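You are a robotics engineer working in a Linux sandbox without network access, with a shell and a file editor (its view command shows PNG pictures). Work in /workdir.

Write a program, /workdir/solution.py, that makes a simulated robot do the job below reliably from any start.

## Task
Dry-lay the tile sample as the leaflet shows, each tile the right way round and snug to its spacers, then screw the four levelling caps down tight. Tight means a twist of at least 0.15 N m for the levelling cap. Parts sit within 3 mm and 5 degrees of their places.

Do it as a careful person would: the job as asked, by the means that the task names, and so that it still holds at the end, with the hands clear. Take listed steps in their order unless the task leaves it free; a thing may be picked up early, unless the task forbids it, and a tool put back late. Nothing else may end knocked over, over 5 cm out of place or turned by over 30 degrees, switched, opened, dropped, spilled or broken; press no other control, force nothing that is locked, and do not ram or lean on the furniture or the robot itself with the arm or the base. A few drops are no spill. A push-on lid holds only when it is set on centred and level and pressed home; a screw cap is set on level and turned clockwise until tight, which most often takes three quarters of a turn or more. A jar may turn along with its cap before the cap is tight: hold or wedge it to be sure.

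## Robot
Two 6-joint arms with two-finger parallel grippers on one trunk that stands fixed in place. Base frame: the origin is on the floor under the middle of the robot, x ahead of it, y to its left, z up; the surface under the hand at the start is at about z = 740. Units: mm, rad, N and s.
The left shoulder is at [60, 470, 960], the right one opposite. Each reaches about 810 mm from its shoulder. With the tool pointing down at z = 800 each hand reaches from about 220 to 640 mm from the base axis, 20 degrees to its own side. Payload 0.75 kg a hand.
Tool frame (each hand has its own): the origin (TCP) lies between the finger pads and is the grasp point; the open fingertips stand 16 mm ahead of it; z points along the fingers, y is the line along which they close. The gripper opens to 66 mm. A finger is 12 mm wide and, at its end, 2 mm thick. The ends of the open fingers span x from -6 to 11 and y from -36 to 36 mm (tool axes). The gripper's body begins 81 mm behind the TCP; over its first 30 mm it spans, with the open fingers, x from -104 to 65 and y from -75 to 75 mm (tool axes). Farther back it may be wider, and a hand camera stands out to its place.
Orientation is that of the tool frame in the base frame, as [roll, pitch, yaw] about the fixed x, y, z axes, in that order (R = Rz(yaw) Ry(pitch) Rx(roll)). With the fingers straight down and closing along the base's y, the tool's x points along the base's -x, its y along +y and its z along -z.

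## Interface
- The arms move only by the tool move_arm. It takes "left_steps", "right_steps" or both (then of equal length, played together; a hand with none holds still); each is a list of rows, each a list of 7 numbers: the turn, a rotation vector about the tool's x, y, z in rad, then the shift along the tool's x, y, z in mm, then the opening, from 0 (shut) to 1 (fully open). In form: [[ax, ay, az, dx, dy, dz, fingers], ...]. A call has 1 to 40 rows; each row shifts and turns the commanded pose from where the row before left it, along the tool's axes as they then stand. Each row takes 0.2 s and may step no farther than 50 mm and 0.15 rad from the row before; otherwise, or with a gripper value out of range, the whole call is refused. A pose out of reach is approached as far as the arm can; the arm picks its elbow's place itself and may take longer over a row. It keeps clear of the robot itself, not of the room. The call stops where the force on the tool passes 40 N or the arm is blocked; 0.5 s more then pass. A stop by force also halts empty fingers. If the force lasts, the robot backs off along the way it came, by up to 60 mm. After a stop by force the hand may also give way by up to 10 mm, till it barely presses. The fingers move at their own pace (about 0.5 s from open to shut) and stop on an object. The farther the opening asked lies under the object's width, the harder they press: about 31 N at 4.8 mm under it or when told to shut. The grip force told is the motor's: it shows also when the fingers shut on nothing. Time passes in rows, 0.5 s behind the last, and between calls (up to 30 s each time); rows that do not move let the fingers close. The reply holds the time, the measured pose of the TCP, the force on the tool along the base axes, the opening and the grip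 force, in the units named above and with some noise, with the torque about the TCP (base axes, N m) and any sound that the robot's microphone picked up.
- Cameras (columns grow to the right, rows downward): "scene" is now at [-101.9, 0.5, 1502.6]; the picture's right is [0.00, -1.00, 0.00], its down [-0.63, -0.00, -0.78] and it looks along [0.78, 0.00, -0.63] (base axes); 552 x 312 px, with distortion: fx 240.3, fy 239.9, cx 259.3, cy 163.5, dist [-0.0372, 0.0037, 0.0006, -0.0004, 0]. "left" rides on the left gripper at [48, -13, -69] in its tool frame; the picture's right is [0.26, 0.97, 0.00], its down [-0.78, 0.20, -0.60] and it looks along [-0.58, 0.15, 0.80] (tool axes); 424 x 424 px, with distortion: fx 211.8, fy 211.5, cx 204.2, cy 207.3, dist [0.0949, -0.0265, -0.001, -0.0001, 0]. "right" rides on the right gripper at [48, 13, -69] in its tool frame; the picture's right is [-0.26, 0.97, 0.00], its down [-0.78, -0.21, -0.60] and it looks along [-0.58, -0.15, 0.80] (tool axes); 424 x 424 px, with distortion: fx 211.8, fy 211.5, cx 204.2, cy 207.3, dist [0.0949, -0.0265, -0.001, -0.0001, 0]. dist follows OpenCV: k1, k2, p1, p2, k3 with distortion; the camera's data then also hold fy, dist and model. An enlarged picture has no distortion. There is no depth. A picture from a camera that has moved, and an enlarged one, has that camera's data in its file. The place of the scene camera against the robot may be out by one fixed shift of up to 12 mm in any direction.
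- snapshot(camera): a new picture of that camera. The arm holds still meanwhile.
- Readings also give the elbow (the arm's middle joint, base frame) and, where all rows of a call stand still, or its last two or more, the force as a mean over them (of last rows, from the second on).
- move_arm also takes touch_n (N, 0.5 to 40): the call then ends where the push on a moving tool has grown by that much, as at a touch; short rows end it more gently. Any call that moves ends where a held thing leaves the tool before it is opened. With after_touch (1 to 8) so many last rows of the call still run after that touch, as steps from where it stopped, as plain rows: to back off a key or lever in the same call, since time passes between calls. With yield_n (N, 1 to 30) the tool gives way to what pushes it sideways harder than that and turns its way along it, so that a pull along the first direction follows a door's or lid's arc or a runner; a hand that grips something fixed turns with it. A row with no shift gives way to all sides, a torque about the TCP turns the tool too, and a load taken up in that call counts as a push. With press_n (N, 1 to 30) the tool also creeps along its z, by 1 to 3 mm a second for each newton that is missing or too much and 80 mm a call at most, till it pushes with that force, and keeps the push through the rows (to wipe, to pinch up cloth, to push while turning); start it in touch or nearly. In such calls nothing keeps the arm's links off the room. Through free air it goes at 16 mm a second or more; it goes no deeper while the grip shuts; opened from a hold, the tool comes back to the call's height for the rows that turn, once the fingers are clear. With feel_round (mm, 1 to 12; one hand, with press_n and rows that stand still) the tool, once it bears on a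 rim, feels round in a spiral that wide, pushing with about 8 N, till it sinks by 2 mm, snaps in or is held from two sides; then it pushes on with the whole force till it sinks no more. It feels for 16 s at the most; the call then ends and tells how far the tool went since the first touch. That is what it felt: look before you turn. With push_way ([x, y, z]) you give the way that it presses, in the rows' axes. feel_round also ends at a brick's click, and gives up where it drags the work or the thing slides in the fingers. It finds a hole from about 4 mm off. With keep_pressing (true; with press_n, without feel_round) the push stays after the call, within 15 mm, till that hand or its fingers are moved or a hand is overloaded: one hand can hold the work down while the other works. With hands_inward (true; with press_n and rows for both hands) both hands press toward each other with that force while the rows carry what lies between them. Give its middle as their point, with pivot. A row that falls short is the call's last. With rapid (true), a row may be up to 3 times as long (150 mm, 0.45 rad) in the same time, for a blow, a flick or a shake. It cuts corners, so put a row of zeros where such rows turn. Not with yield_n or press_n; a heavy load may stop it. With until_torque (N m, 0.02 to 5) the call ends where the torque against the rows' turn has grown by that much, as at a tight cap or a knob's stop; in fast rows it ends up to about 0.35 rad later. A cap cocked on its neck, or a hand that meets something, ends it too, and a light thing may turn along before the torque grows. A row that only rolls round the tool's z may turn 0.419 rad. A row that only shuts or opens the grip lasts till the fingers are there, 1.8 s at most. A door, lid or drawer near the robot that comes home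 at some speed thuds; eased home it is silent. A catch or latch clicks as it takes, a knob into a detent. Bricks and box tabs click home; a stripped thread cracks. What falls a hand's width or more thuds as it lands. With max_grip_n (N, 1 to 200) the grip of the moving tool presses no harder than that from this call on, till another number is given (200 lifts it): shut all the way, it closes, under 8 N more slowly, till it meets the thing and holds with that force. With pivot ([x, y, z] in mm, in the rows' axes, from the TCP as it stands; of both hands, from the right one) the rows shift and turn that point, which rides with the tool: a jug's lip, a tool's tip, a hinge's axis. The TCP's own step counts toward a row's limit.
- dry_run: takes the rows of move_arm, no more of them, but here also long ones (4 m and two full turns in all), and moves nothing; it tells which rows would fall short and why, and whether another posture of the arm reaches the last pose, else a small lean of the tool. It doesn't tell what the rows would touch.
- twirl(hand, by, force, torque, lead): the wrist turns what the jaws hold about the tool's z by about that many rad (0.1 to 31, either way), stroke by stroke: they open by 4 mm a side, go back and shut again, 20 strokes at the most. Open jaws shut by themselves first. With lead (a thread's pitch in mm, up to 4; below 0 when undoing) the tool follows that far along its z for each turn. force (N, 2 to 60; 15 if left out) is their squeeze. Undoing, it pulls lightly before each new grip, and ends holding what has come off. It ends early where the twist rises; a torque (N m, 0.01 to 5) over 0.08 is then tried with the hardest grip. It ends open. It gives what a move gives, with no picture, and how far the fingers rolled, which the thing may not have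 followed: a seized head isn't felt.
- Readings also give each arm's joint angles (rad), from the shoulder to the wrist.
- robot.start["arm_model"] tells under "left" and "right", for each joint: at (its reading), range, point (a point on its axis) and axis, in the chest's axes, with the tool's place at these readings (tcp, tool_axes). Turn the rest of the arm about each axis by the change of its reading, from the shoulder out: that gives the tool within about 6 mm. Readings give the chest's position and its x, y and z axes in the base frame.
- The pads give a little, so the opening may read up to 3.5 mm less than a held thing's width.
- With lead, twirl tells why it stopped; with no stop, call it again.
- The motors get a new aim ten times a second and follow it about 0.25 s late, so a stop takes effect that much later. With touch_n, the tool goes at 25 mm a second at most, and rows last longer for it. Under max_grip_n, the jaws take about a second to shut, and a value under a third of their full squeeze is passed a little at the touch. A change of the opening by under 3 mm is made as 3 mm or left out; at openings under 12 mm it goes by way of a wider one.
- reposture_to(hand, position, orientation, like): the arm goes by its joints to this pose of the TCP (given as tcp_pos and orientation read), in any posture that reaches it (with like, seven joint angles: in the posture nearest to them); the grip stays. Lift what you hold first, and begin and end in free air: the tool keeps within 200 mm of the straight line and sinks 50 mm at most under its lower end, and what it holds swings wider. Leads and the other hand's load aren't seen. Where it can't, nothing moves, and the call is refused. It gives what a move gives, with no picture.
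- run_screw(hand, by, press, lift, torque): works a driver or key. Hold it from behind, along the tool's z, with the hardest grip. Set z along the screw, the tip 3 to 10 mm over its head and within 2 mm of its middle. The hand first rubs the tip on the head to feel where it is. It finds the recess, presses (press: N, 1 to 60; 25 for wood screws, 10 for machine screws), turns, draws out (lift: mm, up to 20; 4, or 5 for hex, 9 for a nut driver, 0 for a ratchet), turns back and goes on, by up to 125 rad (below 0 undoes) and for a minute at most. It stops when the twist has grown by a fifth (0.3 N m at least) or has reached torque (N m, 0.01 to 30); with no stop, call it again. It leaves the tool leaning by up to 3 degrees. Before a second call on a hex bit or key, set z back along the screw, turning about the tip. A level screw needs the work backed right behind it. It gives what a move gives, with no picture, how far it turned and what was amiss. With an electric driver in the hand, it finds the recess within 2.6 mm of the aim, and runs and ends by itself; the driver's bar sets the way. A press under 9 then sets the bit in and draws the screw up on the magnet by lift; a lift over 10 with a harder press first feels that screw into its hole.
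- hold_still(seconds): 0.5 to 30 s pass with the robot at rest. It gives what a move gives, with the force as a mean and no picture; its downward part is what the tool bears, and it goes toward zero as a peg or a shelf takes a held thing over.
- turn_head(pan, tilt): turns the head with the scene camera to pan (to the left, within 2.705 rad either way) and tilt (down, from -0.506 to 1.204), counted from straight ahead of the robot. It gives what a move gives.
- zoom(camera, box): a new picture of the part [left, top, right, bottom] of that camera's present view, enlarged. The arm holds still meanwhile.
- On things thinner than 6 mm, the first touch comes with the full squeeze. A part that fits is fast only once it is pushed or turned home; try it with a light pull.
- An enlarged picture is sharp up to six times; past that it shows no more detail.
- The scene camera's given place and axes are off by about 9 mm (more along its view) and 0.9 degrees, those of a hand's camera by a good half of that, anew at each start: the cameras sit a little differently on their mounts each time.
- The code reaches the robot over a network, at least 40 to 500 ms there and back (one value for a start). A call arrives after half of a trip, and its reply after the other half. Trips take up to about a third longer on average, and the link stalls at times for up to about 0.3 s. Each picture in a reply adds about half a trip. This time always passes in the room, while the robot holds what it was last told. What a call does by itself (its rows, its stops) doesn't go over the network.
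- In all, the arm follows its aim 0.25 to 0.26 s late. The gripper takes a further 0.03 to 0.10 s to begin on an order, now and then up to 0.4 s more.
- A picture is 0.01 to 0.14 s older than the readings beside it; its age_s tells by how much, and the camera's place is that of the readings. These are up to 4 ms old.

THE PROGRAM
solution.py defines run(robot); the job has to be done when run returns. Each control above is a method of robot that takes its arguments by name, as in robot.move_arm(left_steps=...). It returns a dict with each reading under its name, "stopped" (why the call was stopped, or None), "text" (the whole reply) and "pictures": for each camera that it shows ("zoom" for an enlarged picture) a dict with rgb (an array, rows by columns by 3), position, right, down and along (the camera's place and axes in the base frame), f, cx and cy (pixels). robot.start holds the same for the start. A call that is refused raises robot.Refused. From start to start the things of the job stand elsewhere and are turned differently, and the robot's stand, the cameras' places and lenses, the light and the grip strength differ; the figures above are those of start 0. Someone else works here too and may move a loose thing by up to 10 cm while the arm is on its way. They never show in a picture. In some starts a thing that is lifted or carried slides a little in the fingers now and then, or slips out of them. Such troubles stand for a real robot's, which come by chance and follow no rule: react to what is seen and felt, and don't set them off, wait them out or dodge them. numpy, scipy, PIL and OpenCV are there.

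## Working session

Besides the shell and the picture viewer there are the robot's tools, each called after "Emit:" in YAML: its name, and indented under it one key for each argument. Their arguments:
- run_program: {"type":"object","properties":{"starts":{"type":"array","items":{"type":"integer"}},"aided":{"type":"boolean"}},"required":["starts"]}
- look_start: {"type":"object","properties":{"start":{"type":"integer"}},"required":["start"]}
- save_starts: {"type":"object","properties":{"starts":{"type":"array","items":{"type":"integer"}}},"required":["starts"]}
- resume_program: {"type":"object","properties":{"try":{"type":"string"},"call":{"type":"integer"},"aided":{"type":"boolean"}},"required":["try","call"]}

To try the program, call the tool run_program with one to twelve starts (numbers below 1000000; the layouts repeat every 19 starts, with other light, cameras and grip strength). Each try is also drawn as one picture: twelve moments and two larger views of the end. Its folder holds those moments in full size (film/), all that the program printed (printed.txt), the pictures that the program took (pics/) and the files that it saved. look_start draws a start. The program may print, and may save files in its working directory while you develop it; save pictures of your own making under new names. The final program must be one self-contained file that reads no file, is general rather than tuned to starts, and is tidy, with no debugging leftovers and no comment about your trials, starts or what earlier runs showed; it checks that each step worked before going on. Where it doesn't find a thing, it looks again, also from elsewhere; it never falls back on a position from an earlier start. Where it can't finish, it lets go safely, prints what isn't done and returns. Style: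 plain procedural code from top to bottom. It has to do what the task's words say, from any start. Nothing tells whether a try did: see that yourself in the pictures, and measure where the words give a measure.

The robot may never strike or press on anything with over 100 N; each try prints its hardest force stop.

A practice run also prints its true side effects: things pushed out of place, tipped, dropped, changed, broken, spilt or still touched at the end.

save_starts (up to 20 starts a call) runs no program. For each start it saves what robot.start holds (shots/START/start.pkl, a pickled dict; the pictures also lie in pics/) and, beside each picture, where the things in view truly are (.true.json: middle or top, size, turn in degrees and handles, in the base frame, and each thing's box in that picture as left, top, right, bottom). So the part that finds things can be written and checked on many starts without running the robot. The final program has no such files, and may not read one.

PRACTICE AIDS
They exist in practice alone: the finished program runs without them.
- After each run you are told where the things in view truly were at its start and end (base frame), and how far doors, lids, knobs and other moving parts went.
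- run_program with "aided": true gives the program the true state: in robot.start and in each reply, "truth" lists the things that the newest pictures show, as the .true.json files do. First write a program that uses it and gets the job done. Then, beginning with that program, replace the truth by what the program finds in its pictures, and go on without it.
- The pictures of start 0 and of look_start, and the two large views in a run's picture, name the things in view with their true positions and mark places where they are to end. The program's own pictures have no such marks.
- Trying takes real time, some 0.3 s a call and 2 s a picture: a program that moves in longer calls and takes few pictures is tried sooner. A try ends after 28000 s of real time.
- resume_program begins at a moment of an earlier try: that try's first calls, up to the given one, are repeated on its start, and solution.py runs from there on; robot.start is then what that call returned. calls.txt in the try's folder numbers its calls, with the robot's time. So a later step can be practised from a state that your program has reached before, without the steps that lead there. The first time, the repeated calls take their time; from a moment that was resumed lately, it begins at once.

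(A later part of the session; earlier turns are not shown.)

```bash
cd /workdir && cat src/c_arm.py src/d_look.py
```

```text
# ---------------------------------------------------------------- moving an arm

# An arm's error model: joint offsets, camera shift and turn, shift of the base, bending of three joints.
MODEL_SPREAD = np.r_[np.array([1.5, 1, 1, 3, 3, 3]) * DEG, [4] * 3, [0.45 * DEG] * 3, 20, 20, 4, [0.15 * DEG] * 3]
JOINT_RANGE = np.array([[-170, -100, 15, -170, 3, -173], [170, 69.9, 175, 170, 125, 173]]) * DEG
STIFFNESS = np.array([69, 220, 197, 75, 110, 10]) * 1000.0


class Trouble(Exception):
    """A step did not work out."""


def reading_of(reply, hand):
    return pose(Rotation.from_euler("xyz", reply[hand + "_orientation"]).as_matrix(), reply[hand + "_tcp_pos"])


def new_arm(robot, hand):
    read = reading_of(robot.start, hand)
    mount = inv(read) @ given_camera(robot.start["pictures"][hand])
    return {"robot": robot, "hand": hand, "read": read, "aim": read, "mounts": [mount], "mount": mount.copy(),
            "plain view": robot.start["pictures"][hand],
            "width": robot.start[hand + "_grip_width"], "opening": FULL_OPEN, "reply": robot.start,
            "model": np.zeros(len(MODEL_SPREAD)), "views": [], "way": np.zeros(6), "held": None,
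            "displaced": np.eye(4)}


def joint_errors(model, q):
    fore = np.sin(q[1] + q[2])
    tool = np.sin(q[1] + q[2] + q[4])
    return model[:6] + np.array([0, model[15] * 3 * (np.sin(q[1] + ELBOW_SET) - 0.8), model[16] * (2 * fore + tool - 2.3),
                                 0, model[17] * 2 * (tool - 0.3), 0])


def true_pose(arm, read=None, model=None):
    """Where the tool truly is at a reading."""
    model = arm["model"] if model is None else model
    q = joints_for(arm["hand"], arm["read"] if read is None else read)
    return shift(*model[12:15]) @ forward(arm["hand"], q + joint_errors(model, q))


def joints_to_read(arm, M):
    """What the joints read when the tool truly is at M."""
    q = joints_for(arm["hand"], shift(*-arm["model"][12:15]) @ M)
    return q - joint_errors(arm["model"], q)


def can_reach(arm, M, spare=0.0):
    if not 240 < norm(wrist_of(M) - arm["model"][12:15] - shoulder(arm["hand"])) < WRIST_REACH - spare:
        return False
    q = joints_to_read(arm, M) / DEG
    return q[1] < 69 and abs(q[3]) < 80 and 12 < q[4] < 118 and abs(q[5]) < 166


def lead(arm, q, way):
    """How far the command has to lie beyond the joints to move them the given ways against friction and weight."""
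    out = norm(forward(arm["hand"], q)[:2, 3] - shoulder(arm["hand"])[:2])
    friction = np.array([0.25, 0.1 + 0.0012 * out, 0.42, 0.15, 0.1, 0.2]) * DEG
    return np.array([0, 0.06 - 0.0024 * out, -0.68, 0, -0.12, 0]) * DEG + way * friction


def aim_for(arm, command):
    """The pose to command for these joint angles; a command beyond a joint's range would be lost track of."""
    return forward(arm["hand"], np.clip(command, *JOINT_RANGE))


def take_reply(arm, reply):
    hand = arm["hand"]
    arm.update(reply=reply, read=reading_of(reply, hand), width=reply[hand + "_grip_width"])
    if reply["stopped"]:
        arm.update(aim=arm["read"], way=np.zeros(6))
    return reply["stopped"]


def send(arm, aims, still=0):
    """Commands a series of poses, as the motors read them; gives the reason if the arm was stopped."""
    rows, last = [], arm["aim"]
    for aim in aims:
        step = difference(last, aim)
        n = int(np.ceil(max(norm(step[:3]) / 48, norm(step[3:]) / 0.145, 1e-3)))
        for k in range(n):
            turned = nudge(step * k / n)[:3, :3]
            rows.append([*(step[3:] / n), *(turned.T @ step[:3] / n), arm["opening"] / FULL_OPEN])
        last = aim
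    rows += [[0, 0, 0, 0, 0, 0, arm["opening"] / FULL_OPEN]] * still
    arm["aim"] = last
    for k in range(0, len(rows), 40):
        steps = {arm["hand"] + "_steps": [[float(v) for v in row] for row in rows[k:k + 40]]}
        stopped = take_reply(arm, arm["robot"].move_arm(**steps))
        if stopped:
            note("stopped", arm["hand"], stopped)  #DEV
            return stopped
    return None


def follow(arm, poses, still=0, wrench=np.zeros(6)):
    """Takes the tool through true poses, one a row, while its tip exerts a wrench (N, N mm; base axes)."""
    turning = joints_for(arm["hand"], arm["read"])
    aims = []
    for M in poses:
        q = joints_to_read(arm, M)
        moving = abs(q - turning) > 0.05 * DEG
        arm["way"] = np.where(moving, np.sign(q - turning), arm["way"])
        turning = np.where(moving, q, turning)
        aims.append(aim_for(arm, q + lead(arm, q, arm["way"]) + jacobian(arm["hand"], q).T @ wrench / STIFFNESS))
    return send(arm, aims, still)


def eased(n):
    t = np.arange(1, n + 1) / n
    return 0.3 * t + 0.7 * t * t * (3 - 2 * t)


def straight(A, B, step=18.0, turn=0.08):
    """Poses that take the fingertips in a line from A to B."""
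    a, b = apply(A, TIP), apply(B, TIP)
    spin = difference(A, B)[3:]
    n = int(np.ceil(max(norm(b - a) / step, norm(spin) / turn, 1e-3)))
    return [tool_at(a + t * (b - a), (A @ nudge(np.r_[0, 0, 0, t * spin]))[:3, :3]) for t in eased(n)]


def miss_of(arm, goal, point=TIP):
    """Shift of a tool point and turn, in base axes, that would bring the tool to the goal."""
    M = true_pose(arm)
    return np.r_[apply(goal, point) - apply(M, point), rotvec(goal[:3, :3] @ M[:3, :3].T)]


def settle(arm, goal, level=1.0, height=1.5, angle=0.8 * DEG, point=TIP, tries=8):
    """Trims the pose till it is within the tolerances, with as few of the stiff big joints as will do."""
    hand = arm["hand"]
    weights = 1 / np.array([level, level, height, angle, angle, angle])
    for attempt in range(tries + 1):
        miss = miss_of(arm, goal, point) * weights
        if max(norm(miss[:2]), abs(miss[2]), norm(miss[3:])) < 1:
            note("  settled", attempt, miss[:3] / weights[:3], miss[3:] / weights[3:] / DEG)  #DEV
            return True
        if attempt == tries:
            break
        q = joints_for(hand, arm["read"])
        J = jacobian(hand, q, point) * weights[:, None]
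        options = []
        for used in itertools.product((False, True), repeat=3):
            used = np.r_[used, [True] * 3]
            dq = np.zeros(6)
            dq[used] = np.linalg.solve(J[:, used].T @ J[:, used] + np.eye(used.sum()) * 300, J[:, used].T @ miss)
            scatter = np.where(dq * arm["way"] < 0, 0.14, 0.07) * DEG * used * norm(J, axis=0)
            options.append((norm(J @ dq - miss) ** 2 + norm(scatter[:3]) ** 2 * 0.6, dq))
        dq = min(options, key=lambda option: option[0])[1]
        moving = abs(dq) > 0.03 * DEG
        way = np.where(moving, np.sign(dq), arm["way"])
        command = joints_for(hand, arm["aim"]) + dq * moving + 0.8 * (lead(arm, q, way) - lead(arm, q, arm["way"]))
        if attempt:
            command += np.where(stuck & (way == arm["way"]) & moving, way * 0.08 * DEG, 0)
        arm["way"] = way
        if send(arm, [aim_for(arm, command)], still=2):
            return False
        stuck = moving & ((joints_for(hand, arm["read"]) - q) * way < 0.35 * abs(dq))
    note("  not settled", miss[:3] / weights[:3], miss[3:] / weights[3:] / DEG)  #DEV
    return False


def sink(arm, depth):
    """Lowers a settled tool slowly; joints that hardly have to move keep their trim."""
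    q = joints_for(arm["hand"], arm["read"])
    dq = joints_to_read(arm, shift(0, 0, -depth) @ true_pose(arm)) - q
    way = np.where(abs(dq) > 0.04 * depth * DEG, np.sign(dq), arm["way"])
    command = joints_for(arm["hand"], arm["aim"]) + 0.9 * (lead(arm, q, way) - lead(arm, q, arm["way"]))
    arm["way"] = way
    return send(arm, [aim_for(arm, command + t * dq) for t in np.linspace(0, 1, int(depth / 1.5) + 1)], still=2)


def go_to(arm, goal, step=18.0, still=2):
    """A straight move through free air."""
    if follow(arm, straight(true_pose(arm), goal, step), still):
        raise Trouble("the %s arm was stopped: %s" % (arm["hand"], arm["reply"]["stopped"]))
    note("  go", arm["hand"], apply(goal, TIP), "miss", miss_of(arm, goal)[:3])  #DEV


def set_fingers(arm, opening, still=3):
    arm["opening"] = float(np.clip(opening, 0, FULL_OPEN))
    send(arm, [], still)
    return arm["width"]


def swing(hand, A, B):
    """Poses from A to B that stay within reach and within the wrist's range, and keep a held thing level."""
    ends = []
    for M in (A, B):
        heading = heading_of(M)
        lean = np.arctan2(M[:3, 2] @ rot_z(heading)[:, 0], -M[2, 2])
        w = wrist_of(M) - shoulder(hand)
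        waist = np.arctan2(w[1], w[0])
        ends.append(np.r_[waist, np.hypot(w[0], w[1]), M[2, 3], wrap(heading - waist), lean,
                          rotvec(leaning(heading, lean).T @ M[:3, :3])])
    change = ends[1] - ends[0]
    turn = max(abs(change[0] + change[3]) + abs(change[4]), 1.3 * abs(change[3]))
    poses = []
    for t in eased(int(np.ceil(max(norm(B[:3, 3] - A[:3, 3]) / 24, turn / 0.1, 2)))):
        waist, out, z, heading, lean, *rest = ends[0] + t * change
        R = leaning(waist + heading, lean) @ nudge(np.r_[0, 0, 0, rest])[:3, :3]
        height = z - HAND * R[2, 2] - shoulder(hand)[2]
        out = min(out, np.sqrt((WRIST_REACH + 2) ** 2 - height ** 2))
        poses.append(pose(R, shoulder(hand) + rot_z(waist) @ (out, 0, height) + HAND * R[:, 2]))
    return poses


# ---------------------------------------------------------------- keeping clear

def finger_outline(width, side, depth=66.0):
    """Points on the surface of one wedge-shaped finger, in the tool's frame."""
    back = np.arange(0, depth, 4.0)
    half, thick = TIP_HALF_WIDTH + 0.36 * back, 2 + 0.36 * back
    return np.vstack([np.c_[TIP[0] + u * half, side * (width / 2 + v * thick), TIP[2] - back]
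                      for u, v in ((-1, 0), (-1, 1), (1, 0), (1, 1), (1, 0.5), (0, 0), (0, 1))])


@functools.lru_cache(maxsize=64)
def hand_balls(hand, width):
    """The hand as balls (x, y, z, radius) in the tool's frame: fingers, camera, bracket, wrist and rail."""
    fingers = np.vstack([finger_outline(width, side) for side in (-1, 1)])
    balls = [(54, 14 * SIDE[hand], -77, 17), (40, 8 * SIDE[hand], -85, 8), (-80, 0, -130, 36), (0, 0, -170, 50)]
    balls += [(x, y, -92, 14) for x in (-12, 24) for y in range(-66, 67, 22)]
    balls += [(x, side * (width / 2 + y), -58, 12) for x in (-10, 22) for y in (8, 18) for side in (-1, 1)]
    return np.vstack([np.c_[fingers, np.zeros(len(fingers))], balls])


@functools.lru_cache(maxsize=4)
def part_balls(kind):
    """The lower outline of a part as balls in its own frame."""
    if kind == "cap":
        a = np.arange(12) * np.pi / 6
        return np.c_[FLANGE_RADIUS * np.cos(a), FLANGE_RADIUS * np.sin(a), 0 * a - CAP_HEIGHT, 0 * a]
    steps = np.linspace(-TILE_HALF, TILE_HALF, 9)
    return np.array([(x, y, -TILE_THICK, 0) for x in steps for y in steps])


def moved_balls(M, balls):
    return np.c_[apply(M, balls[:, :3]), balls[:, 3]]


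def prism(M, half_x, half_y, rounding=0.0):
    return M[0, 3], M[1, 3], M[2, 3], yaw_of(M), half_x, half_y, rounding


def spacers(job):
    prisms = []
    for k in range(4):
        M = job["board"] @ flat(0, 0, 0, k * QUARTER) @ shift(PITCH / 2, PITCH / 2, 0)
        low = M @ shift(0, 0, -5)
        prisms += [prism(M @ shift(0, 0, POST_TOP), 0, 0, POST_RADIUS), prism(low, SPACER_ARM, 1.5), prism(low, 1.5, SPACER_ARM)]
    return prisms


def part_prisms(part):
    M = shift(0, 0, TILE_HALF * np.sin(tilt_of(part["pose"]))) @ part["pose"]
    if part["kind"] == "cap":
        return [prism(M, 0, 0, CAP_RADIUS), prism(M @ shift(0, 0, FLANGE_HEIGHT - CAP_HEIGHT), 0, 0, FLANGE_RADIUS)]
    return [prism(M, TILE_HALF, TILE_HALF)]


def obstacles(job, without=None, above=0.0):
    """All that stands higher than a level, as upright prisms: top centre, yaw, half sizes and rounding."""
    board = job["board"]
    prisms = spacers(job) + [prism(board, TILE_HALF, TILE_HALF), prism(board @ shift(0, 0, -TILE_THICK), BOARD_HALF, BOARD_HALF)]
    for part in job["parts"]:
        if part is not without:
            prisms += part_prisms(part)
    return np.array([p for p in prisms if p[2] > above + 5])


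def distances(balls, prisms):
    """Level distance and height of each ball's centre from each prism."""
    dx, dy = balls[:, None, 0] - prisms[:, 0], balls[:, None, 1] - prisms[:, 1]
    c, s = np.cos(prisms[:, 3]), np.sin(prisms[:, 3])
    x, y = abs(c * dx + s * dy) - prisms[:, 4], abs(c * dy - s * dx) - prisms[:, 5]
    level = np.hypot(np.maximum(x, 0), np.maximum(y, 0)) + np.minimum(np.maximum(x, y), 0) - prisms[:, 6]
    return level, balls[:, None, 2] - prisms[:, 2]


def clearance(balls, prisms):
    level, above = distances(balls, prisms)
    gap = np.hypot(np.maximum(level, 0), np.maximum(above, 0)) + np.minimum(np.maximum(level, above), 0)
    return (gap - balls[:, None, 3]).min()


def rise_needed(balls, prisms, beside, over):
    level, above = distances(balls, prisms)
    return np.where(level - balls[:, None, 3] < beside, over + balls[:, None, 3] - above, -1e3).max()


def travel(job, arm, goal, still=2):
    """Takes the hand, with what it holds, up, across and down to the goal, clear of all that stands about."""
    start = true_pose(arm)
    balls = hand_balls(arm["hand"], arm["width"])
    held = arm["held"]
    if held:
        balls = np.vstack([balls, moved_balls(held["in_tool"], part_balls(held["kind"]))])
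    prisms = np.vstack([obstacles(job, held), prism(shift(0, 0, TABLE_Z + CAP_HEIGHT - 6), 5e3, 5e3)])
    across = [start] + swing(arm["hand"], start, goal)
    lifts = np.array([max(0.0, rise_needed(moved_balls(M, balls), prisms, 22, 14 if held else 24)) for M in across])
    heights = np.array([M[2, 3] for M in across]) + lifts
    heights = np.minimum(np.maximum.accumulate(heights), np.maximum.accumulate(heights[::-1])[::-1])
    heights = np.max([np.r_[heights[1:], heights[-1]], heights, np.r_[heights[0], heights[:-1]]], axis=0)
    across = [shift(0, 0, z - M[2, 3]) @ M for M, z in zip(across, heights)]
    path = straight(start, across[0], 14) + across[1:] + straight(across[-1], goal, 14)
    if follow(arm, path, still):
        raise Trouble("the %s arm was stopped: %s" % (arm["hand"], arm["reply"]["stopped"]))
    note("  travel", arm["hand"], apply(goal, TIP), "miss", miss_of(arm, goal)[:3], "rows", len(path))  #DEV


def parking(hand):
    """A pose out of the head camera's view of the table and out of the other hand's way."""
    return pose(leaning(0.0, 0.0), (310, -470 * SIDE[hand], 960))


def park(job, arm):
    """Parks the hand, and commands that pose outright so that the sum of its steps starts afresh."""
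    robot, hand = job["robot"], arm["hand"]
    if norm(true_pose(arm)[:3, 3] - parking(hand)[:3, 3]) > 60:
        travel(job, arm, parking(hand), still=0)
        aim = arm["aim"]
        note("  park lag", (joints_for(arm["hand"], aim) - joints_for(arm["hand"], arm["read"])) / DEG)  #DEV
        with contextlib.suppress(robot.Refused):
            take_reply(arm, robot.reposture_to(hand=hand, position=aim[:3, 3].tolist(), like=arm["reply"][hand + "_joint angles"],
< truncated lines 325-374 >
...ure(arm)
    for k in range(4):
        post = inv(camera) @ arm["displaced"] @ place_of(job, "cap", k) @ shift(0, 0, -CAP_HEIGHT)
        hide(pic, apply(post, upright_outline(POST_RADIUS + 0.6, 0, POST_TOP)))
    hide_caps(pic, camera, [true_pose(arm) @ part["in_tool"] if part is arm["held"] else part["pose"] for part in job["parts"]
                            if part["kind"] == "cap" and (part is arm["held"] or part["place"] is not None)])
    return pic, camera


def head_picture(job, middle, half):
    """An enlarged picture of the head camera about a point, and the camera's true pose."""
    robot = job["robot"]
    box = box_around(job["head view"], job["head fix"] @ given_camera(job["head view"]), middle, half, 1.75)
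    pic = robot.zoom(camera="scene", box=box)["pictures"]["zoom"]
    return dict(pic, hidden=np.zeros(pic["rgb"].shape[:2], np.uint8)), job["head fix"] @ given_camera(pic)


def find_board(job):
    """Finds the board with the head camera, and corrects that camera's pose by it."""
    robot = job["robot"]
    for pan, tilt in ((0.0, 0.82), (0.15, 0.7), (-0.15, 0.95)):
        robot.turn_head(pan=pan, tilt=tilt)
        robot.hold_still(seconds=0.5)
        job["head view"] = robot.snapshot(camera="scene")["pictures"]["scene"]
        job["head fix"] = np.eye(4)
        pic, camera = head_picture(job, (500, 0, FACE_Z), 230)
        for guess in tile_candidates(pic, camera, "centre", (500, 0, FACE_Z), (200, 300), np.arange(-40, 45, 8) * DEG, 3):
            pic, camera = head_picture(job, guess[:3, 3], 135)
            guess = fit_part(pic, camera, "centre", guess, (10, 10, 5, 0.01, 0.01, 0.1))[0]
            seen, share, _ = fit_part(pic, camera, "centre", guess, (20, 20, 15, 0.03, 0.03, 0.1))
            note("board", seen[:3, 3], yaw_of(seen) / DEG, share)  #DEV
            if share > 0.45:
                ray = seen[:3, 3] - camera[:3, 3]
                job["board"] = flat(*(seen[:2, 3] + 0.6 * ray[:2] / ray[2] * (FACE_Z - seen[2, 3])), FACE_Z, yaw_of(seen))
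                job["head fix"] = job["board"] @ inv(seen)
                return
    raise Trouble("the board was not found")


def refit_model(arm):
    """Fits the arm's error model to all its views of the board."""
    def misses(x):
        model = x * MODEL_SPREAD
        in_tool = nudge(model[6:12]) @ arm["mount"]
        return np.concatenate([x] + [
            weight @ difference(board, true_pose(arm, given @ inv(arm["mount"]), model) @ in_tool @ seen)
            for given, seen, board, weight in arm["views"]])

    result = least_squares(misses, arm["model"] / MODEL_SPREAD, loss="soft_l1", f_scale=2.0, max_nfev=15)
    arm["model"] = result.x * MODEL_SPREAD
    return np.sqrt(np.mean(result.fun[len(MODEL_SPREAD):] ** 2))


def view_board(job, arm, doubt):
    """Measures the board from where the hand is and adds that view to the arm's; doubt is in mm."""
    pic, camera = hand_picture(arm)
    board = job["board"]
    turn = doubt / 250
    guesses = [board]
    if doubt > 4:
        yaws = yaw_of(board) + np.arange(-12, 13, 4) * DEG
        guesses = tile_candidates(pic, camera, "centre", board[:3, 3], (2 * doubt + 10,) * 2, yaws, 2)
    for guess in guesses:
        spread = (doubt, doubt, doubt, turn, turn, turn)
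        if doubt > 4:
            middle = MARKS["centre"][norm(MARKS["centre"][:, :2], axis=1) < PITCH]
            guess = fit_marks(pic, camera, guess, middle, spread, (7, 4, 2.5))[0]
        seen, share, covariance = fit_part(pic, camera, "centre", guess, np.multiply(spread, 3), 8 if doubt > 4 else 4)
        note("  view", round(share, 2), difference(board, seen) * [1, 1, 1, 57, 57, 57], np.sqrt(np.diag(covariance)) * [1, 1, 1, 57, 57, 57])  #DEV
        if share > 0.4:
            covariance = covariance + np.diag(np.r_[[0.2] * 3, [0.07 * DEG] * 3] ** 2)
            arm["mounts"].append(inv(arm["read"]) @ given_camera(pic))
            arm["mount"][:3, 3] = np.median([M[:3, 3] for M in arm["mounts"]], axis=0)
            arm["views"].append((given_camera(pic), inv(camera) @ seen, board, np.linalg.cholesky(inv(covariance)).T))
            return True
    return False


def calibrate(job, arm):
    """Looks at the board from several postures to learn where the hand and its camera truly are."""
    hand, middle = arm["hand"], job["board"][:3, 3]
    toward = bearing(hand, middle)
    fit = np.inf
    postures = ((0, 15, 170), (-45, 10, 150), (45, 10, 150), (0, 35, 130), (-35, 32, 140), (35, 32, 140),
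                (0, -5, 190), (-70, 0, 170), (70, 0, 170), (-20, 22, 200), (20, 22, 120), (0, 25, 160))
    for heading, lean, height in postures:
        R = leaning(toward + heading * DEG * SIDE[hand], lean * DEG)
        camera_at = arm["mount"][:3, 3]
        for back in range(60, 260, 10):
            eye = middle + (0, 0, height) - rot_z(toward + 0.6 * heading * DEG * SIDE[hand])[:, 0] * back
            goal = tool_at(eye, R, camera_at)
            if can_reach(arm, goal, 12):
                break
        else:
            continue
        goal[2, 3] = max(goal[2, 3], FACE_Z + 75)
        travel(job, arm, goal, still=4)
        if view_board(job, arm, (20, 12, 8, 5)[len(arm["views"])] if len(arm["views"]) < 4 else 4):
            fit = refit_model(arm)
        if len(arm["views"]) >= 8 and fit < 1.5:
            break
    note("model", hand, round(fit, 2), arm["model"][:6] / DEG, arm["model"][6:9], arm["model"][9:12] / DEG, arm["model"][12:15], arm["model"][15:] / DEG)  #DEV
    if len(arm["views"]) < 5 or fit > 3:
        raise Trouble("the %s hand's camera could not make out the board" % hand)


def good_fit(kind, share, expected=False):
    return share > (0.42 if kind == "cap" else 0.58 if expected else 0.68)


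def measure(pic, camera, kind, guess, doubt, tilt=0.02):
    """The pose of a part that is expected within some mm of a guess, or None if it is not seen there."""
    spread = (doubt, doubt, 3, tilt, tilt, 0 if kind == "cap" else 0.1)
    fits = [fit_part(pic, camera, kind, guess, spread, doubt + 2, 0.35)]
    if kind == "cap":
        guesses = [guess] + [guess @ shift(*(doubt * rot_z(k * QUARTER)[:, 0])) for k in range(4) if fits[0][1] < 0.6]
        guesses = [fit_part(pic, camera, kind, other, (doubt, doubt, 0, 0, 0, 0), 5)[0] for other in guesses]
        fits += [fit_part(pic, camera, kind, other, spread, 1.5) for other in guesses]
    elif fits[0][1] < 0.85:
        yaws = yaw_of(guess) + np.arange(-15, 16, 5) * DEG
        guesses = tile_candidates(pic, camera, kind, guess[:3, 3], (doubt + 6,) * 2, yaws, 2)
        fits += [fit_part(pic, camera, kind, other, spread, 5, 0.35) for other in guesses]
    M, share, _ = max(fits, key=lambda fit: fit[1])
    note("  measure", kind, "share %.2f" % share, difference(guess, M) * [1, 1, 1, 57, 57, 57])  #DEV
    return M if good_fit(kind, share, expected=True) else None


def look_at(job, arm, kind, guess, doubt, tilt=0.02):
    """Measures a part with a hand's camera."""
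    view = hand_picture(arm, apply(guess, (0, 0, -CAP_HEIGHT / 2)), 40 + doubt) if kind == "cap" else tile_picture(job, arm)
    return measure(*view, kind, guess, doubt, tilt)


def board_in(job, arm, pic, camera, without=None):
    """How a hand's picture shows the board displaced; the arm's small errors displace all else alike."""
    laid = [moved_marks(inv(job["board"]) @ part["pose"], MARKS[part["kind"]]) for part in job["parts"]
            if part["kind"] != "cap" and part is not without and (part["kind"], part["place"]) in job["passed"]]
    B, hit, cov = fit_marks(pic, camera, arm["displaced"] @ job["board"], np.vstack([MARKS["centre"]] + laid),
                            (1.2, 1.2, 1.2, 0.006, 0.006, 0.006), (7, 4, 2.5, 2))
    note("  board", hit.sum(), difference(job["board"], B) * [1, 1, 1, 57, 57, 57], np.sqrt(np.diag(cov))[:3])  #DEV
    arm["displaced"] = B @ inv(job["board"])
    return arm["displaced"]


def levelled(M):
    return flat(*M[:3, 3], yaw_of(M))


def height_of(kind):
    return CAP_HEIGHT if kind == "cap" else TILE_THICK


def place_of(job, kind, k):
    """Where the k-th part of a kind belongs."""
    at = (PITCH / 2, PITCH / 2, CAP_HEIGHT) if kind == "cap" else (*HOME[kind], 0)
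    return job["board"] @ flat(0, 0, 0, k * QUARTER) @ shift(*at)


def offset_of(place, M):
    """How far a pose is off a place, in the place's axes: x, y and yaw."""
    D = inv(place) @ M
    return np.array([D[0, 3], D[1, 3], yaw_of(D)])


def candidates(pic, camera, kind, middle, half, ground):
    level = np.r_[middle[:2], ground + height_of(kind)]
    if kind == "cap":
        return cap_candidates(pic, camera, level, half, 10)
    return tile_candidates(pic, camera, kind, level, half, np.arange(0, 360, 10) * DEG, 9, 2.0)


def add_parts(job, found):
    """Notes the parts that were found, the clearest first, unless they are known already."""
    for part in sorted(found, key=lambda part: -part["share"]):
        if not any(norm((part["pose"] - other["pose"])[:2, 3]) < (30 if "cap" in (part["kind"], other["kind"]) else 45)
                   and (not part["askew"] or part["kind"] == other["kind"] and norm((part["pose"] - other["pose"])[:3, 3]) < 15)
                   for other in job["parts"]):
            job["parts"].append(part)


def parts_in(job, pic, camera, middle, half, ground):
    """The tiles and caps that a picture shows about a point, standing on the table or on the board."""
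    found = []
    for kind in KINDS:
        guesses = candidates(pic, camera, kind, middle, half, ground)
        guesses += [place_of(job, kind, k) for k in range(4) if kind != "cap" and ground > TABLE_Z]
        for guess in guesses:
            M, share, _ = fit_part(pic, camera, kind, guess, (6, 6, 0, 0, 0, 0 if kind == "cap" else 0.15))
            on_board = abs(offset_of(job["board"], M)[:2]).max() < BOARD_HALF
            if good_fit(kind, share) and on_board == (ground > TABLE_Z):
                found.append({"kind": kind, "pose": M, "share": share, "place": None, "askew": False})
    return found


def askew_in(job, pic, camera, middle, half, kind):
    """The parts of a kind that a picture shows tilted or on top of something, as they may lie after a fall."""
    known = [project(pic, apply(inv(camera), part["pose"][:3, 3])) for part in job["parts"]]
    spread = (15, 15, 15, 0.2, 0.2, 0 if kind == "cap" else 0.2)
    tilts = [np.r_[0, 0, 0, tilt * rot_z(k * 60 * DEG)[:, 0]] for k, tilt in [(0, 0)] + list(itertools.product(range(6), (0.25, 0.55)))]
    found = []
    for guess in candidates(pic, camera, kind, middle, half, BOARD_Z):
        P = apply(inv(camera), guess[:3, 3])
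        if all(norm(project(pic, P) - pixel) * P[2] / pic["f"] > 10 for pixel in known):
            fits = [fit_part(pic, camera, kind, guess @ nudge(tilt), spread) for tilt in tilts]
            M, share, _ = fit_part(pic, camera, kind, max(fits, key=lambda fit: fit[1])[0], spread, 3)
            if share > 0.4: note("  askew", kind, M[:3, 3], "tilt %.0f share %.2f" % (tilt_of(M) / DEG, share))  #DEV
            laid = tilt_of(M) < 6 * DEG and any(norm((M - place_of(job, kind, k))[:3, 3]) < 8 for k in range(4))
            if good_fit(kind, share) and -6 < M[2, 3] - height_of(kind) - TABLE_Z < 65 and tilt_of(M) < 55 * DEG and not laid:
                found.append({"kind": kind, "pose": M, "share": share, "place": None, "askew": True})
    return found


def part_at(job, kind, k):
    return next((part for part in job["parts"] if part["kind"] == kind and part["place"] == k), None)


def note_places(job):
    """Notes for each place the tile that lies in it, or by it and turned so that it can be slid in."""
    pairs = []
    for part, k in itertools.product(job["parts"], range(4)):
        if part["kind"] != "cap" and not part["askew"] and part["pose"][2, 3] > FACE_Z - 5:
            x, y, yaw = offset_of(place_of(job, part["kind"], k), part["pose"])
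            if abs(yaw) < 30 * DEG and x > -6 and (y > -6 or part["kind"] == "edge"):
                pairs.append((np.hypot(x, y), part, k))
    for _, part, k in sorted(pairs, key=lambda pair: pair[0]):
        if part_at(job, part["kind"], k) is None:
            part["place"] = k


def caps_on_posts(job, pic, camera):
    """The caps that a picture shows on the posts, each at its height."""
    caps = []
    for k in range(4):
        fits = [fit_part(pic, camera, "cap", shift(0, 0, height) @ place_of(job, "cap", k), (0.3, 0.3, 4, 0, 0, 0), 3)[:2]
                for height in (0, THREAD_START / 2, THREAD_START, POST_TOP)]
        M, share = max(fits, key=lambda fit: fit[1])
        if share > 0.25: note("  post", k, "share %.2f height %.2f" % (share, cap_gap(M)))  #DEV
        if good_fit("cap", share):
            caps.append({"kind": "cap", "pose": M, "share": 1 + share, "place": k, "askew": False})
    return caps


def cap_gap(M):
    """How high a cap's foot is over the tiles."""
    return M[2, 3] - CAP_HEIGHT - FACE_Z


def missing(job):
    return [kind for kind in KINDS if sum(part["kind"] == kind for part in job["parts"]) < 4]


def survey(job):
    """Clears the head camera's view and finds all parts anew."""
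    for arm in job["arms"].values():
        park(job, arm)
    job["robot"].hold_still(seconds=0.5)
    centre = job["board"][:3, 3]
    pic, camera = head_picture(job, centre, 140)
    seen, share, _ = fit_part(pic, camera, "centre", job["board"], (2, 2, 2, 0.005, 0.005, 0.005), 4)
    note("  head board", "share %.2f" % share, difference(job["board"], seen) * [1, 1, 1, 57, 57, 57])  #DEV
    if share > 0.4:
        camera = job["board"] @ inv(seen) @ camera
    job["parts"] = caps_on_posts(job, pic, camera)
    hide_caps(pic, camera, [cap["pose"] for cap in job["parts"]])
    views = [(pic, camera, centre, (BOARD_HALF + 10,) * 2)]
    add_parts(job, parts_in(job, *views[0], BOARD_Z))
    for x, y in itertools.product((20, -150, 170), (-280, 280)):
        if missing(job):
            middle = centre + (x, y, -10)
            views.append((*head_picture(job, middle, 185), middle, (290, 300)))
            add_parts(job, parts_in(job, *views[-1], TABLE_Z))
    for view, kind in itertools.product(views, KINDS):
        if kind in missing(job):
            add_parts(job, askew_in(job, *view, kind))
    note_places(job)
    note("survey", "".join(sorted(p["kind"][:2] if p["kind"] != "edge" else "E" for p in job["parts"])).replace("ca", "K").replace("co", "C"), "min share %.2f" % min(p["share"] for p in job["parts"] if p["kind"] != "cap"), *["ASKEW %s %s %.0f" % (p["kind"], p["pose"][:3, 3].round(), tilt_of(p["pose"]) / DEG) for p in job["parts"] if p["askew"]], *["%s%d(%.1f %.1f %.1f)" % (p["kind"][0], p["place"], *(offset_of(place_of(job, p["kind"], p["place"]), p["pose"]) * [1, 1, 57.3])) for p in sorted(job["parts"], key=lambda p: (p["kind"] != "edge", p["place"] or 0)) if p["place"] is not None and p["kind"] != "cap"])  #DEV
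```

```bash
cd /workdir && sed -n 320,330p src/c_arm.py; sed -n 1,52p src/d_look.py; cat src/e_plan.py
```

```text
        travel(job, arm, parking(hand), still=0)
        aim = arm["aim"]
        note("  park lag", (joints_for(arm["hand"], aim) - joints_for(arm["hand"], arm["read"])) / DEG)  #DEV
        with contextlib.suppress(robot.Refused):
            take_reply(arm, robot.reposture_to(hand=hand, position=aim[:3, 3].tolist(), like=arm["reply"][hand + "_joint angles"],
                                               orientation=Rotation.from_matrix(aim[:3, :3]).as_euler("xyz").tolist()))
        arm.update(way=np.zeros(6), displaced=np.eye(4))

# ---------------------------------------------------------------- looking

def box_around(pic, camera, middle, half, aspect):
    """The pixel box of a camera's plain picture that holds a ball about a point."""
    P = apply(inv(camera), middle)
    rows, columns = pic["rgb"].shape[:2]
    high = min(half * pic["f"] / max(P[2], 30.0), rows / 2)
    wide = min(high * aspect, columns / 2)
    u, v = np.clip(project(pic, P), (wide, high), (columns - wide, rows - high))
    return [int(u - wide), int(v - high), int(u + wide), int(v + high)]


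def hide(pic, P):
    """Marks what lies behind some points, given in the camera's frame, as hidden."""
    P = P[P[:, 2] > 8]
    if len(P):
        cv2.fillConvexPoly(pic["hidden"], cv2.convexHull(project(pic, P).clip(-3000, 3000).astype(np.int32)), 1)


def hand_picture(arm, middle=None, half=60.0):
    """A picture of a hand's camera, enlarged about a point if one is given, and the camera's true pose."""
    robot, hand = arm["robot"], arm["hand"]
    in_tool = nudge(arm["model"][6:12]) @ arm["mount"]
    if middle is None:
        pic = robot.snapshot(camera=hand)["pictures"][hand]
    else:
        box = box_around(arm["plain view"], true_pose(arm) @ in_tool, middle, half, 1.0)
        pic = robot.zoom(camera=hand, box=box)["pictures"]["zoom"]
    pic = dict(pic, read=given_camera(pic) @ inv(arm["mount"]), in_tool=in_tool)
    pic["hidden"] = np.zeros(pic["rgb"].shape[:2], np.uint8)
    for side in (-1, 1):
        hide(pic, apply(inv(in_tool), finger_outline(arm["width"], side)))
    return pic, true_pose(arm, pic["read"]) @ in_tool


def upright_outline(radius, low, high):
    return [(*rot_z(a)[:2, 0] * radius, z) for a in np.arange(12) * QUARTER / 3 for z in (low, high)]


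def hide_caps(pic, camera, poses):
    for M in poses:
        hide(pic, apply(inv(camera) @ M, upright_outline(FLANGE_RADIUS, -CAP_HEIGHT, 0)))


def tile_picture(job, arm):
    """A plain picture of a hand's camera in which posts and caps count as hiding what is behind them."""
    pic, camera = hand_picture(arm)
    for k in range(4):
        post = inv(camera) @ arm["displaced"] @ place_of(job, "cap", k) @ shift(0, 0, -CAP_HEIGHT)
        hide(pic, apply(post, upright_outline(POST_RADIUS + 0.6, 0, POST_TOP)))
    hide_caps(pic, camera, [true_pose(arm) @ part["in_tool"] if part is arm["held"] else part["pose"] for part in job["parts"]


# ---------------------------------------------------------------- planning

GRIP = np.array([4.4, 0.0, 9.0])
LOW_TIP, HIGH_TIP = TIP + (TIP_HALF_WIDTH, 0, 0), TIP - (TIP_HALF_WIDTH, 0, 0)
LEANS = (6, 15, 23, 30, 35, 40)
RELAY_COST, SWING_COST = 20.0, 1.0
OPEN_TO_TAKE = {"edge": FULL_OPEN, "corner": FULL_OPEN, "cap": 54.0}
OPEN_TO_LEAVE = {"edge": 63.0, "corner": 63.0, "cap": 46.0}


def grip_of(kind, turn, lean, along, raised):
    """A part's pose in the tool's frame when it is held by its sides."""
    G = tool_at(along * rot_z(turn)[:, 0], leaning(turn, lean), GRIP)
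    G[2, 3] += (9.5 if kind == "cap" else 3.5) + raised - height_of(kind) - apply(G, [LOW_TIP, HIGH_TIP])[:, 2].min()
    return inv(G)


def grips_for(kind):
    """All grips on a part, each with its cost."""
    if kind == "cap":
        choices = [0], LEANS + (45, 50), (0, -4), (0, 6)
    else:
        choices = range(4), LEANS, (0, -16, 16), (0, 4)
    return [(8 * (lean / 40) ** 4 + min(abs(along), 4) + 1.5 * raised, grip_of(kind, k * QUARTER, lean * DEG, along, raised))
            for k, lean, along, raised in itertools.product(*choices)]


def strain(arm, G):
    """How awkward a tool pose is for an arm; infinite where it is out of reach."""
    if not can_reach(arm, G):
        return np.inf
    q = joints_to_read(arm, G) / DEG
    return (max(0, q[1] - 60) / 3 + 2 * max(0, q[1] - 66) + max(0, 40 - q[2]) / 4
            + (q[3] / 50) ** 2 + max(0, abs(q[4] - 62) - 30) / 5 + (q[5] / 90) ** 2)


def hand_cost(job, arm, G, opening, prisms):
    """The strain of a tool pose, and more where the hand has little room or comes near the leaflet behind the board."""
    cost = strain(arm, G)
    if cost < np.inf:
        balls = moved_balls(G, hand_balls(arm["hand"], opening))
        room = clearance(balls, prisms)
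        cost += np.inf if room < 2 else 3 * max(0, 6 - room)
        cost += max(0, (balls[:, 0] + balls[:, 3]).max() - job["board"][0, 3] - BOARD_HALF - 10) / 3
    return cost


def around(job, part, M):
    """What stands in the way of a part at pose M."""
    return obstacles(job, part, M[2, 3] - height_of(part["kind"]) - TILE_HALF * np.sin(tilt_of(M)))


def way_to_hold(job, arm, part, M, grip, opening):
    """The cost of holding a part at M with a grip, and the part's pose; a cap may be held from any side."""
    poses = [M] if part["kind"] != "cap" else [
        M @ flat(0, 0, 0, bearing(arm["hand"], M[:3, 3]) + turn * DEG - yaw_of(M)) for turn in range(-90, 91, 15)]
    prisms = around(job, part, M)
    return min(((hand_cost(job, arm, P @ inv(grip), opening, prisms), P) for P in poses), key=lambda way: way[0])


def landings(job, kind, k):
    """Free poses on the board from which a tile can be slid to its place, cheapest first."""
    place = place_of(job, kind, k)
    prisms = obstacles(job, above=BOARD_Z)
    if kind == "corner":
        outs = (4.5, 8, 11, 15, 20, 26, 33, 40, 46)
        offsets = [(x, y, yaw, 0.6 * np.hypot(x, y) + 1.5 * abs(yaw))
                   for x, y, yaw in itertools.product(outs, outs, (0, -8, 8, -16, 16, -24, 24))]
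    else:
        offsets = [(x, side * y, -side * yaw, 0.35 * np.hypot(x, y) + 6 * (y > 12) + SWING_COST * (yaw - 2.5)) for x, y, yaw, side in itertools.product(
            (11, 13, 15, 18, 21, 26, 33, 40, 46), range(3, 100, 6), (2.5, 7, 12, 17, 22), (-1, 1))]
    found = []
    for x, y, yaw, cost in offsets:
        M = place @ flat(x, y, 0, yaw * DEG)
        balls = moved_balls(M, part_balls(kind))
        if clearance(balls, prisms) > 2.9 and balls[:, 0].max() < job["board"][0, 3] + BOARD_HALF + 4:
            found.append((cost, M))
    return sorted(found, key=lambda landing: landing[0])


def tile_endings(job, kind, k):
    """The good ways to set a tile down by its place: cost, arm, grip and pose."""
    prisms = obstacles(job, above=BOARD_Z)
    spots = landings(job, kind, k)
    endings = []
    for arm in job["arms"].values():
        for grip_cost, grip in grips_for(kind):
            best, to_tool = (np.inf, None), inv(grip)
            for cost, M in spots:
                if cost > best[0]:
                    break
                best = min(best, (cost + hand_cost(job, arm, M @ to_tool, OPEN_TO_LEAVE[kind], prisms), M), key=lambda way: way[0])
            if best[0] < np.inf:
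                endings.append((grip_cost + best[0], arm, grip, best[1]))
    return sorted(endings, key=lambda ending: ending[0])


def stroke_for(job, arm, cap, top, grip):
    """The widest range of headings, from high to low, through which a hand can turn a cap; with its cost."""
    prisms = obstacles(job, cap)
    prisms = prisms[np.hypot(prisms[:, 0] - top[0], prisms[:, 1] - top[1]) > CAP_RADIUS]
    headings = bearing(arm["hand"], top) + np.arange(60, -61, -5) * DEG
    costs = [hand_cost(job, arm, flat(*top, heading) @ inv(grip), OPEN_TO_LEAVE["cap"], prisms) for heading in headings]
    return min(((np.mean(costs[i:j + 1]) + 1200 / (5 * (j - i)), headings[i], headings[j])
                for i in range(len(headings)) for j in range(i + 4, min(i + 19, len(headings)))), key=lambda stroke: stroke[0])


def cap_endings(job, k, cap=None):
    """The good ways to put a cap on a post: cost, arm, grip and pose."""
    top = place_of(job, "cap", k)[:3, 3]
    endings = []
    for arm in job["arms"].values():
        for grip_cost, grip in grips_for("cap"):
            cost, first, last = stroke_for(job, arm, cap, top, grip)
            if cost < np.inf:
                endings.append((grip_cost + cost, arm, grip, flat(*top, (first + last) / 2)))
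    return sorted(endings, key=lambda ending: ending[0])


def free_spots(job, part):
    """Places on the table with room for a part, nearest to it first."""
    board = job["board"]
    prisms = obstacles(job, part, TABLE_Z)
    if part["askew"]:
        prisms = np.vstack([prisms, prism(part["pose"], 0, 0, 2.5 * TILE_HALF)])
    spots = [apply(board, (x, y, TABLE_Z + height_of(part["kind"]) - FACE_Z))
             for x in range(-170, 101, 30) for y in range(-360, 361, 30)]
    need = FLANGE_RADIUS + 12 if part["kind"] == "cap" else TILE_HALF + 8
    spots = [spot for spot in spots if distances(np.r_[spot, 0][None], prisms)[0].min() > need]
    return sorted(spots, key=lambda spot: norm(spot - part["pose"][:3, 3]))


def takings(job, part):
    """The ways to take a part where it lies, cheapest first: cost, arm, grip and pose."""
    ways = []
    for arm in job["arms"].values():
        for grip_cost, grip in grips_for(part["kind"]):
            cost, M = way_to_hold(job, arm, part, part["pose"], grip, OPEN_TO_TAKE[part["kind"]])
            if cost < np.inf:
                ways.append((grip_cost + cost, arm, grip, M))
    return sorted(ways, key=lambda way: way[0])


def plan_relay(job, part, endings):
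    """The cheapest move that lays a part on the table so that one of the endings can take it from there."""
    kind, best = part["kind"], (np.inf,)
    firsts = takings(job, part)
    good = 0
    for spot in free_spots(job, part) if firsts else []:
        before = best[0]
        prisms = around(job, part, shift(*spot))
        for yaw in [0] if kind == "cap" else np.arange(0, 360, 15) * DEG + yaw_of(job["board"]):
            M = flat(*spot, yaw)
            if clearance(moved_balls(M, part_balls(kind)), prisms) < 8:
                continue
            then = min(cost + 1.5 * way_to_hold(job, arm, part, M, grip, OPEN_TO_TAKE[kind] + 4)[0] for cost, arm, grip, _ in endings)
            for cost, arm, grip, start in firsts:
                if then + cost >= best[0]:
                    break
                more, goal = way_to_hold(job, arm, part, M, grip, OPEN_TO_TAKE[kind])
                if then + cost + more < best[0]:
                    best = (then + cost + more, part, arm, grip, start, goal)
        good += before < np.inf
        if good > 8:
            break
    return best


def plan_tidying(job, part):
    """The move that lays a part that lies askew on the table: arm, grip, its pose now and after."""
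    spots, best = free_spots(job, part)[:12], (np.inf,)
    for cost, arm, grip, start in takings(job, part)[:8]:
        for spot, yaw in itertools.product(spots, np.arange(0, 360, 360 if part["kind"] == "cap" else 30) * DEG):
            more, goal = way_to_hold(job, arm, part, flat(*spot, yaw), grip, OPEN_TO_TAKE[part["kind"]])
            if cost + more < best[0] and clearance(moved_balls(goal, part_balls(part["kind"])), around(job, part, goal)) > 8:
                best = (cost + more, arm, grip, start, goal)
    if best[0] == np.inf:
        raise Trouble("no hand can take the %s that lies askew" % part["kind"])
    note("plan tidy", part["kind"], "cost %.1f" % best[0], best[1]["hand"], best[4][:2, 3])  #DEV
    return best[1:]


def plan_move(job, kind, k):
    """The next move that brings a loose part to place k: part, arm, grip, its pose now and after; and whether it arrives."""
    loose = [part for part in job["parts"] if part["kind"] == kind and part["place"] is None and not part["askew"]]
    endings = cap_endings(job, k) if kind == "cap" else tile_endings(job, kind, k)
    if not loose or not endings:
        raise Trouble("no loose %s was found" % kind if endings else "its place is out of reach")
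    best = (np.inf,)
    for part in loose:
        for cost, arm, grip, goal in endings:
            more, start = way_to_hold(job, arm, part, part["pose"], grip, OPEN_TO_TAKE[kind])
            if cost + more < best[0]:
                best = (cost + more, part, arm, grip, start, goal)
    arrives = True
    if best[0] > endings[0][0] + RELAY_COST + 10:
        endings = [ending for ending in endings if ending[0] < endings[0][0] + 15][:8]
        hands = {ending[1]["hand"] for ending in endings}
        for part in sorted(loose, key=lambda part: min(norm(part["pose"][:3, 3] - shoulder(hand)) for hand in hands)):
            relay = plan_relay(job, part, endings)
            if relay[0] + RELAY_COST < best[0]:
                best, arrives = (relay[0] + RELAY_COST, *relay[1:]), False
            if best[0] < endings[0][0] + RELAY_COST + 20:
                break
    if best[0] == np.inf:
        raise Trouble("no %s lies where a hand can take it" % kind)
    note("plan", kind, k, "cost %.1f of %.1f" % (best[0], endings[0][0]), best[2]["hand"], "arrives" if arrives else "relay", best[4][:2, 3])  #DEV
    return (*best[1:], arrives)


def press_cost(job, arm, G, opening, prisms):
    """Like the hand's cost; but a nearly stretched arm also controls its pressing badly."""
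    stretch = norm(wrist_of(G) - arm["model"][12:15] - shoulder(arm["hand"]))
    return hand_cost(job, arm, G, opening, prisms) + max(0, stretch - 550) / 3


def rim_margin(grip, opening):
    """How far the pressing fingertips are inside the tile's rim."""
    return TILE_HALF - abs(apply(inv(grip), [LOW_TIP + (0, side * (opening / 2 + 1), 0) for side in (-1, 1)])[:, :2]).max()


def plan_press(job, tile, path):
    """How to press two fingertips on a tile so as to slide it along as much of a path as can be: arm, opening, grip."""
    prisms = obstacles(job, tile, FACE_Z)
    M, choices = path[0], []
    for arm, lean, turn, opening, along, aside in itertools.product(
            job["arms"].values(), (23, 30, 35, 39, 42), (0, -6, 6, -12, 12, -20, 20, -30, 30), (56, 50, 43, 36, 28, 20, 13), (0, -8, -16, -23), (0, -6, 6, -12, 12)):
        heading = bearing(arm["hand"], M[:3, 3]) + turn * DEG
        grip = inv(tool_at(M[:3, 3] + rot_z(heading) @ (along, aside, 0), leaning(heading, lean * DEG), LOW_TIP)) @ M
        if rim_margin(grip, opening) > 4.5:
            cost = ((lean - 32) / 8) ** 2 + abs(turn) / 6 + abs(50 - opening) / 2 + np.hypot(along, aside) / 1.5
            choices.append((cost, arm, opening, grip))
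            INFO[id(grip)] = (lean, turn, opening, along, aside)  #DEV
    best = (np.inf,)
    for cost, arm, opening, grip in sorted(choices, key=lambda choice: choice[0]):
        worst = 0
        for done, P in enumerate(path):
            worst = max(worst, press_cost(job, arm, P @ inv(grip), opening, prisms))
            if cost + worst >= best[0]:
                break
            left = len(path) - 1 - done
            total = cost + worst + (15 + 7 * left) * (left > 0)
            if done >= min(2, len(path) - 1) and total < best[0]:
                best = (total, arm, opening, grip)
                chosen = INFO[id(grip)], left  #DEV
    if best[0] == np.inf:
        raise Trouble("no hand can reach the tile to slide it")
    note("press plan", best[1]["hand"], chosen, "cost %.1f" % best[0])  #DEV
    return best[1:]
```

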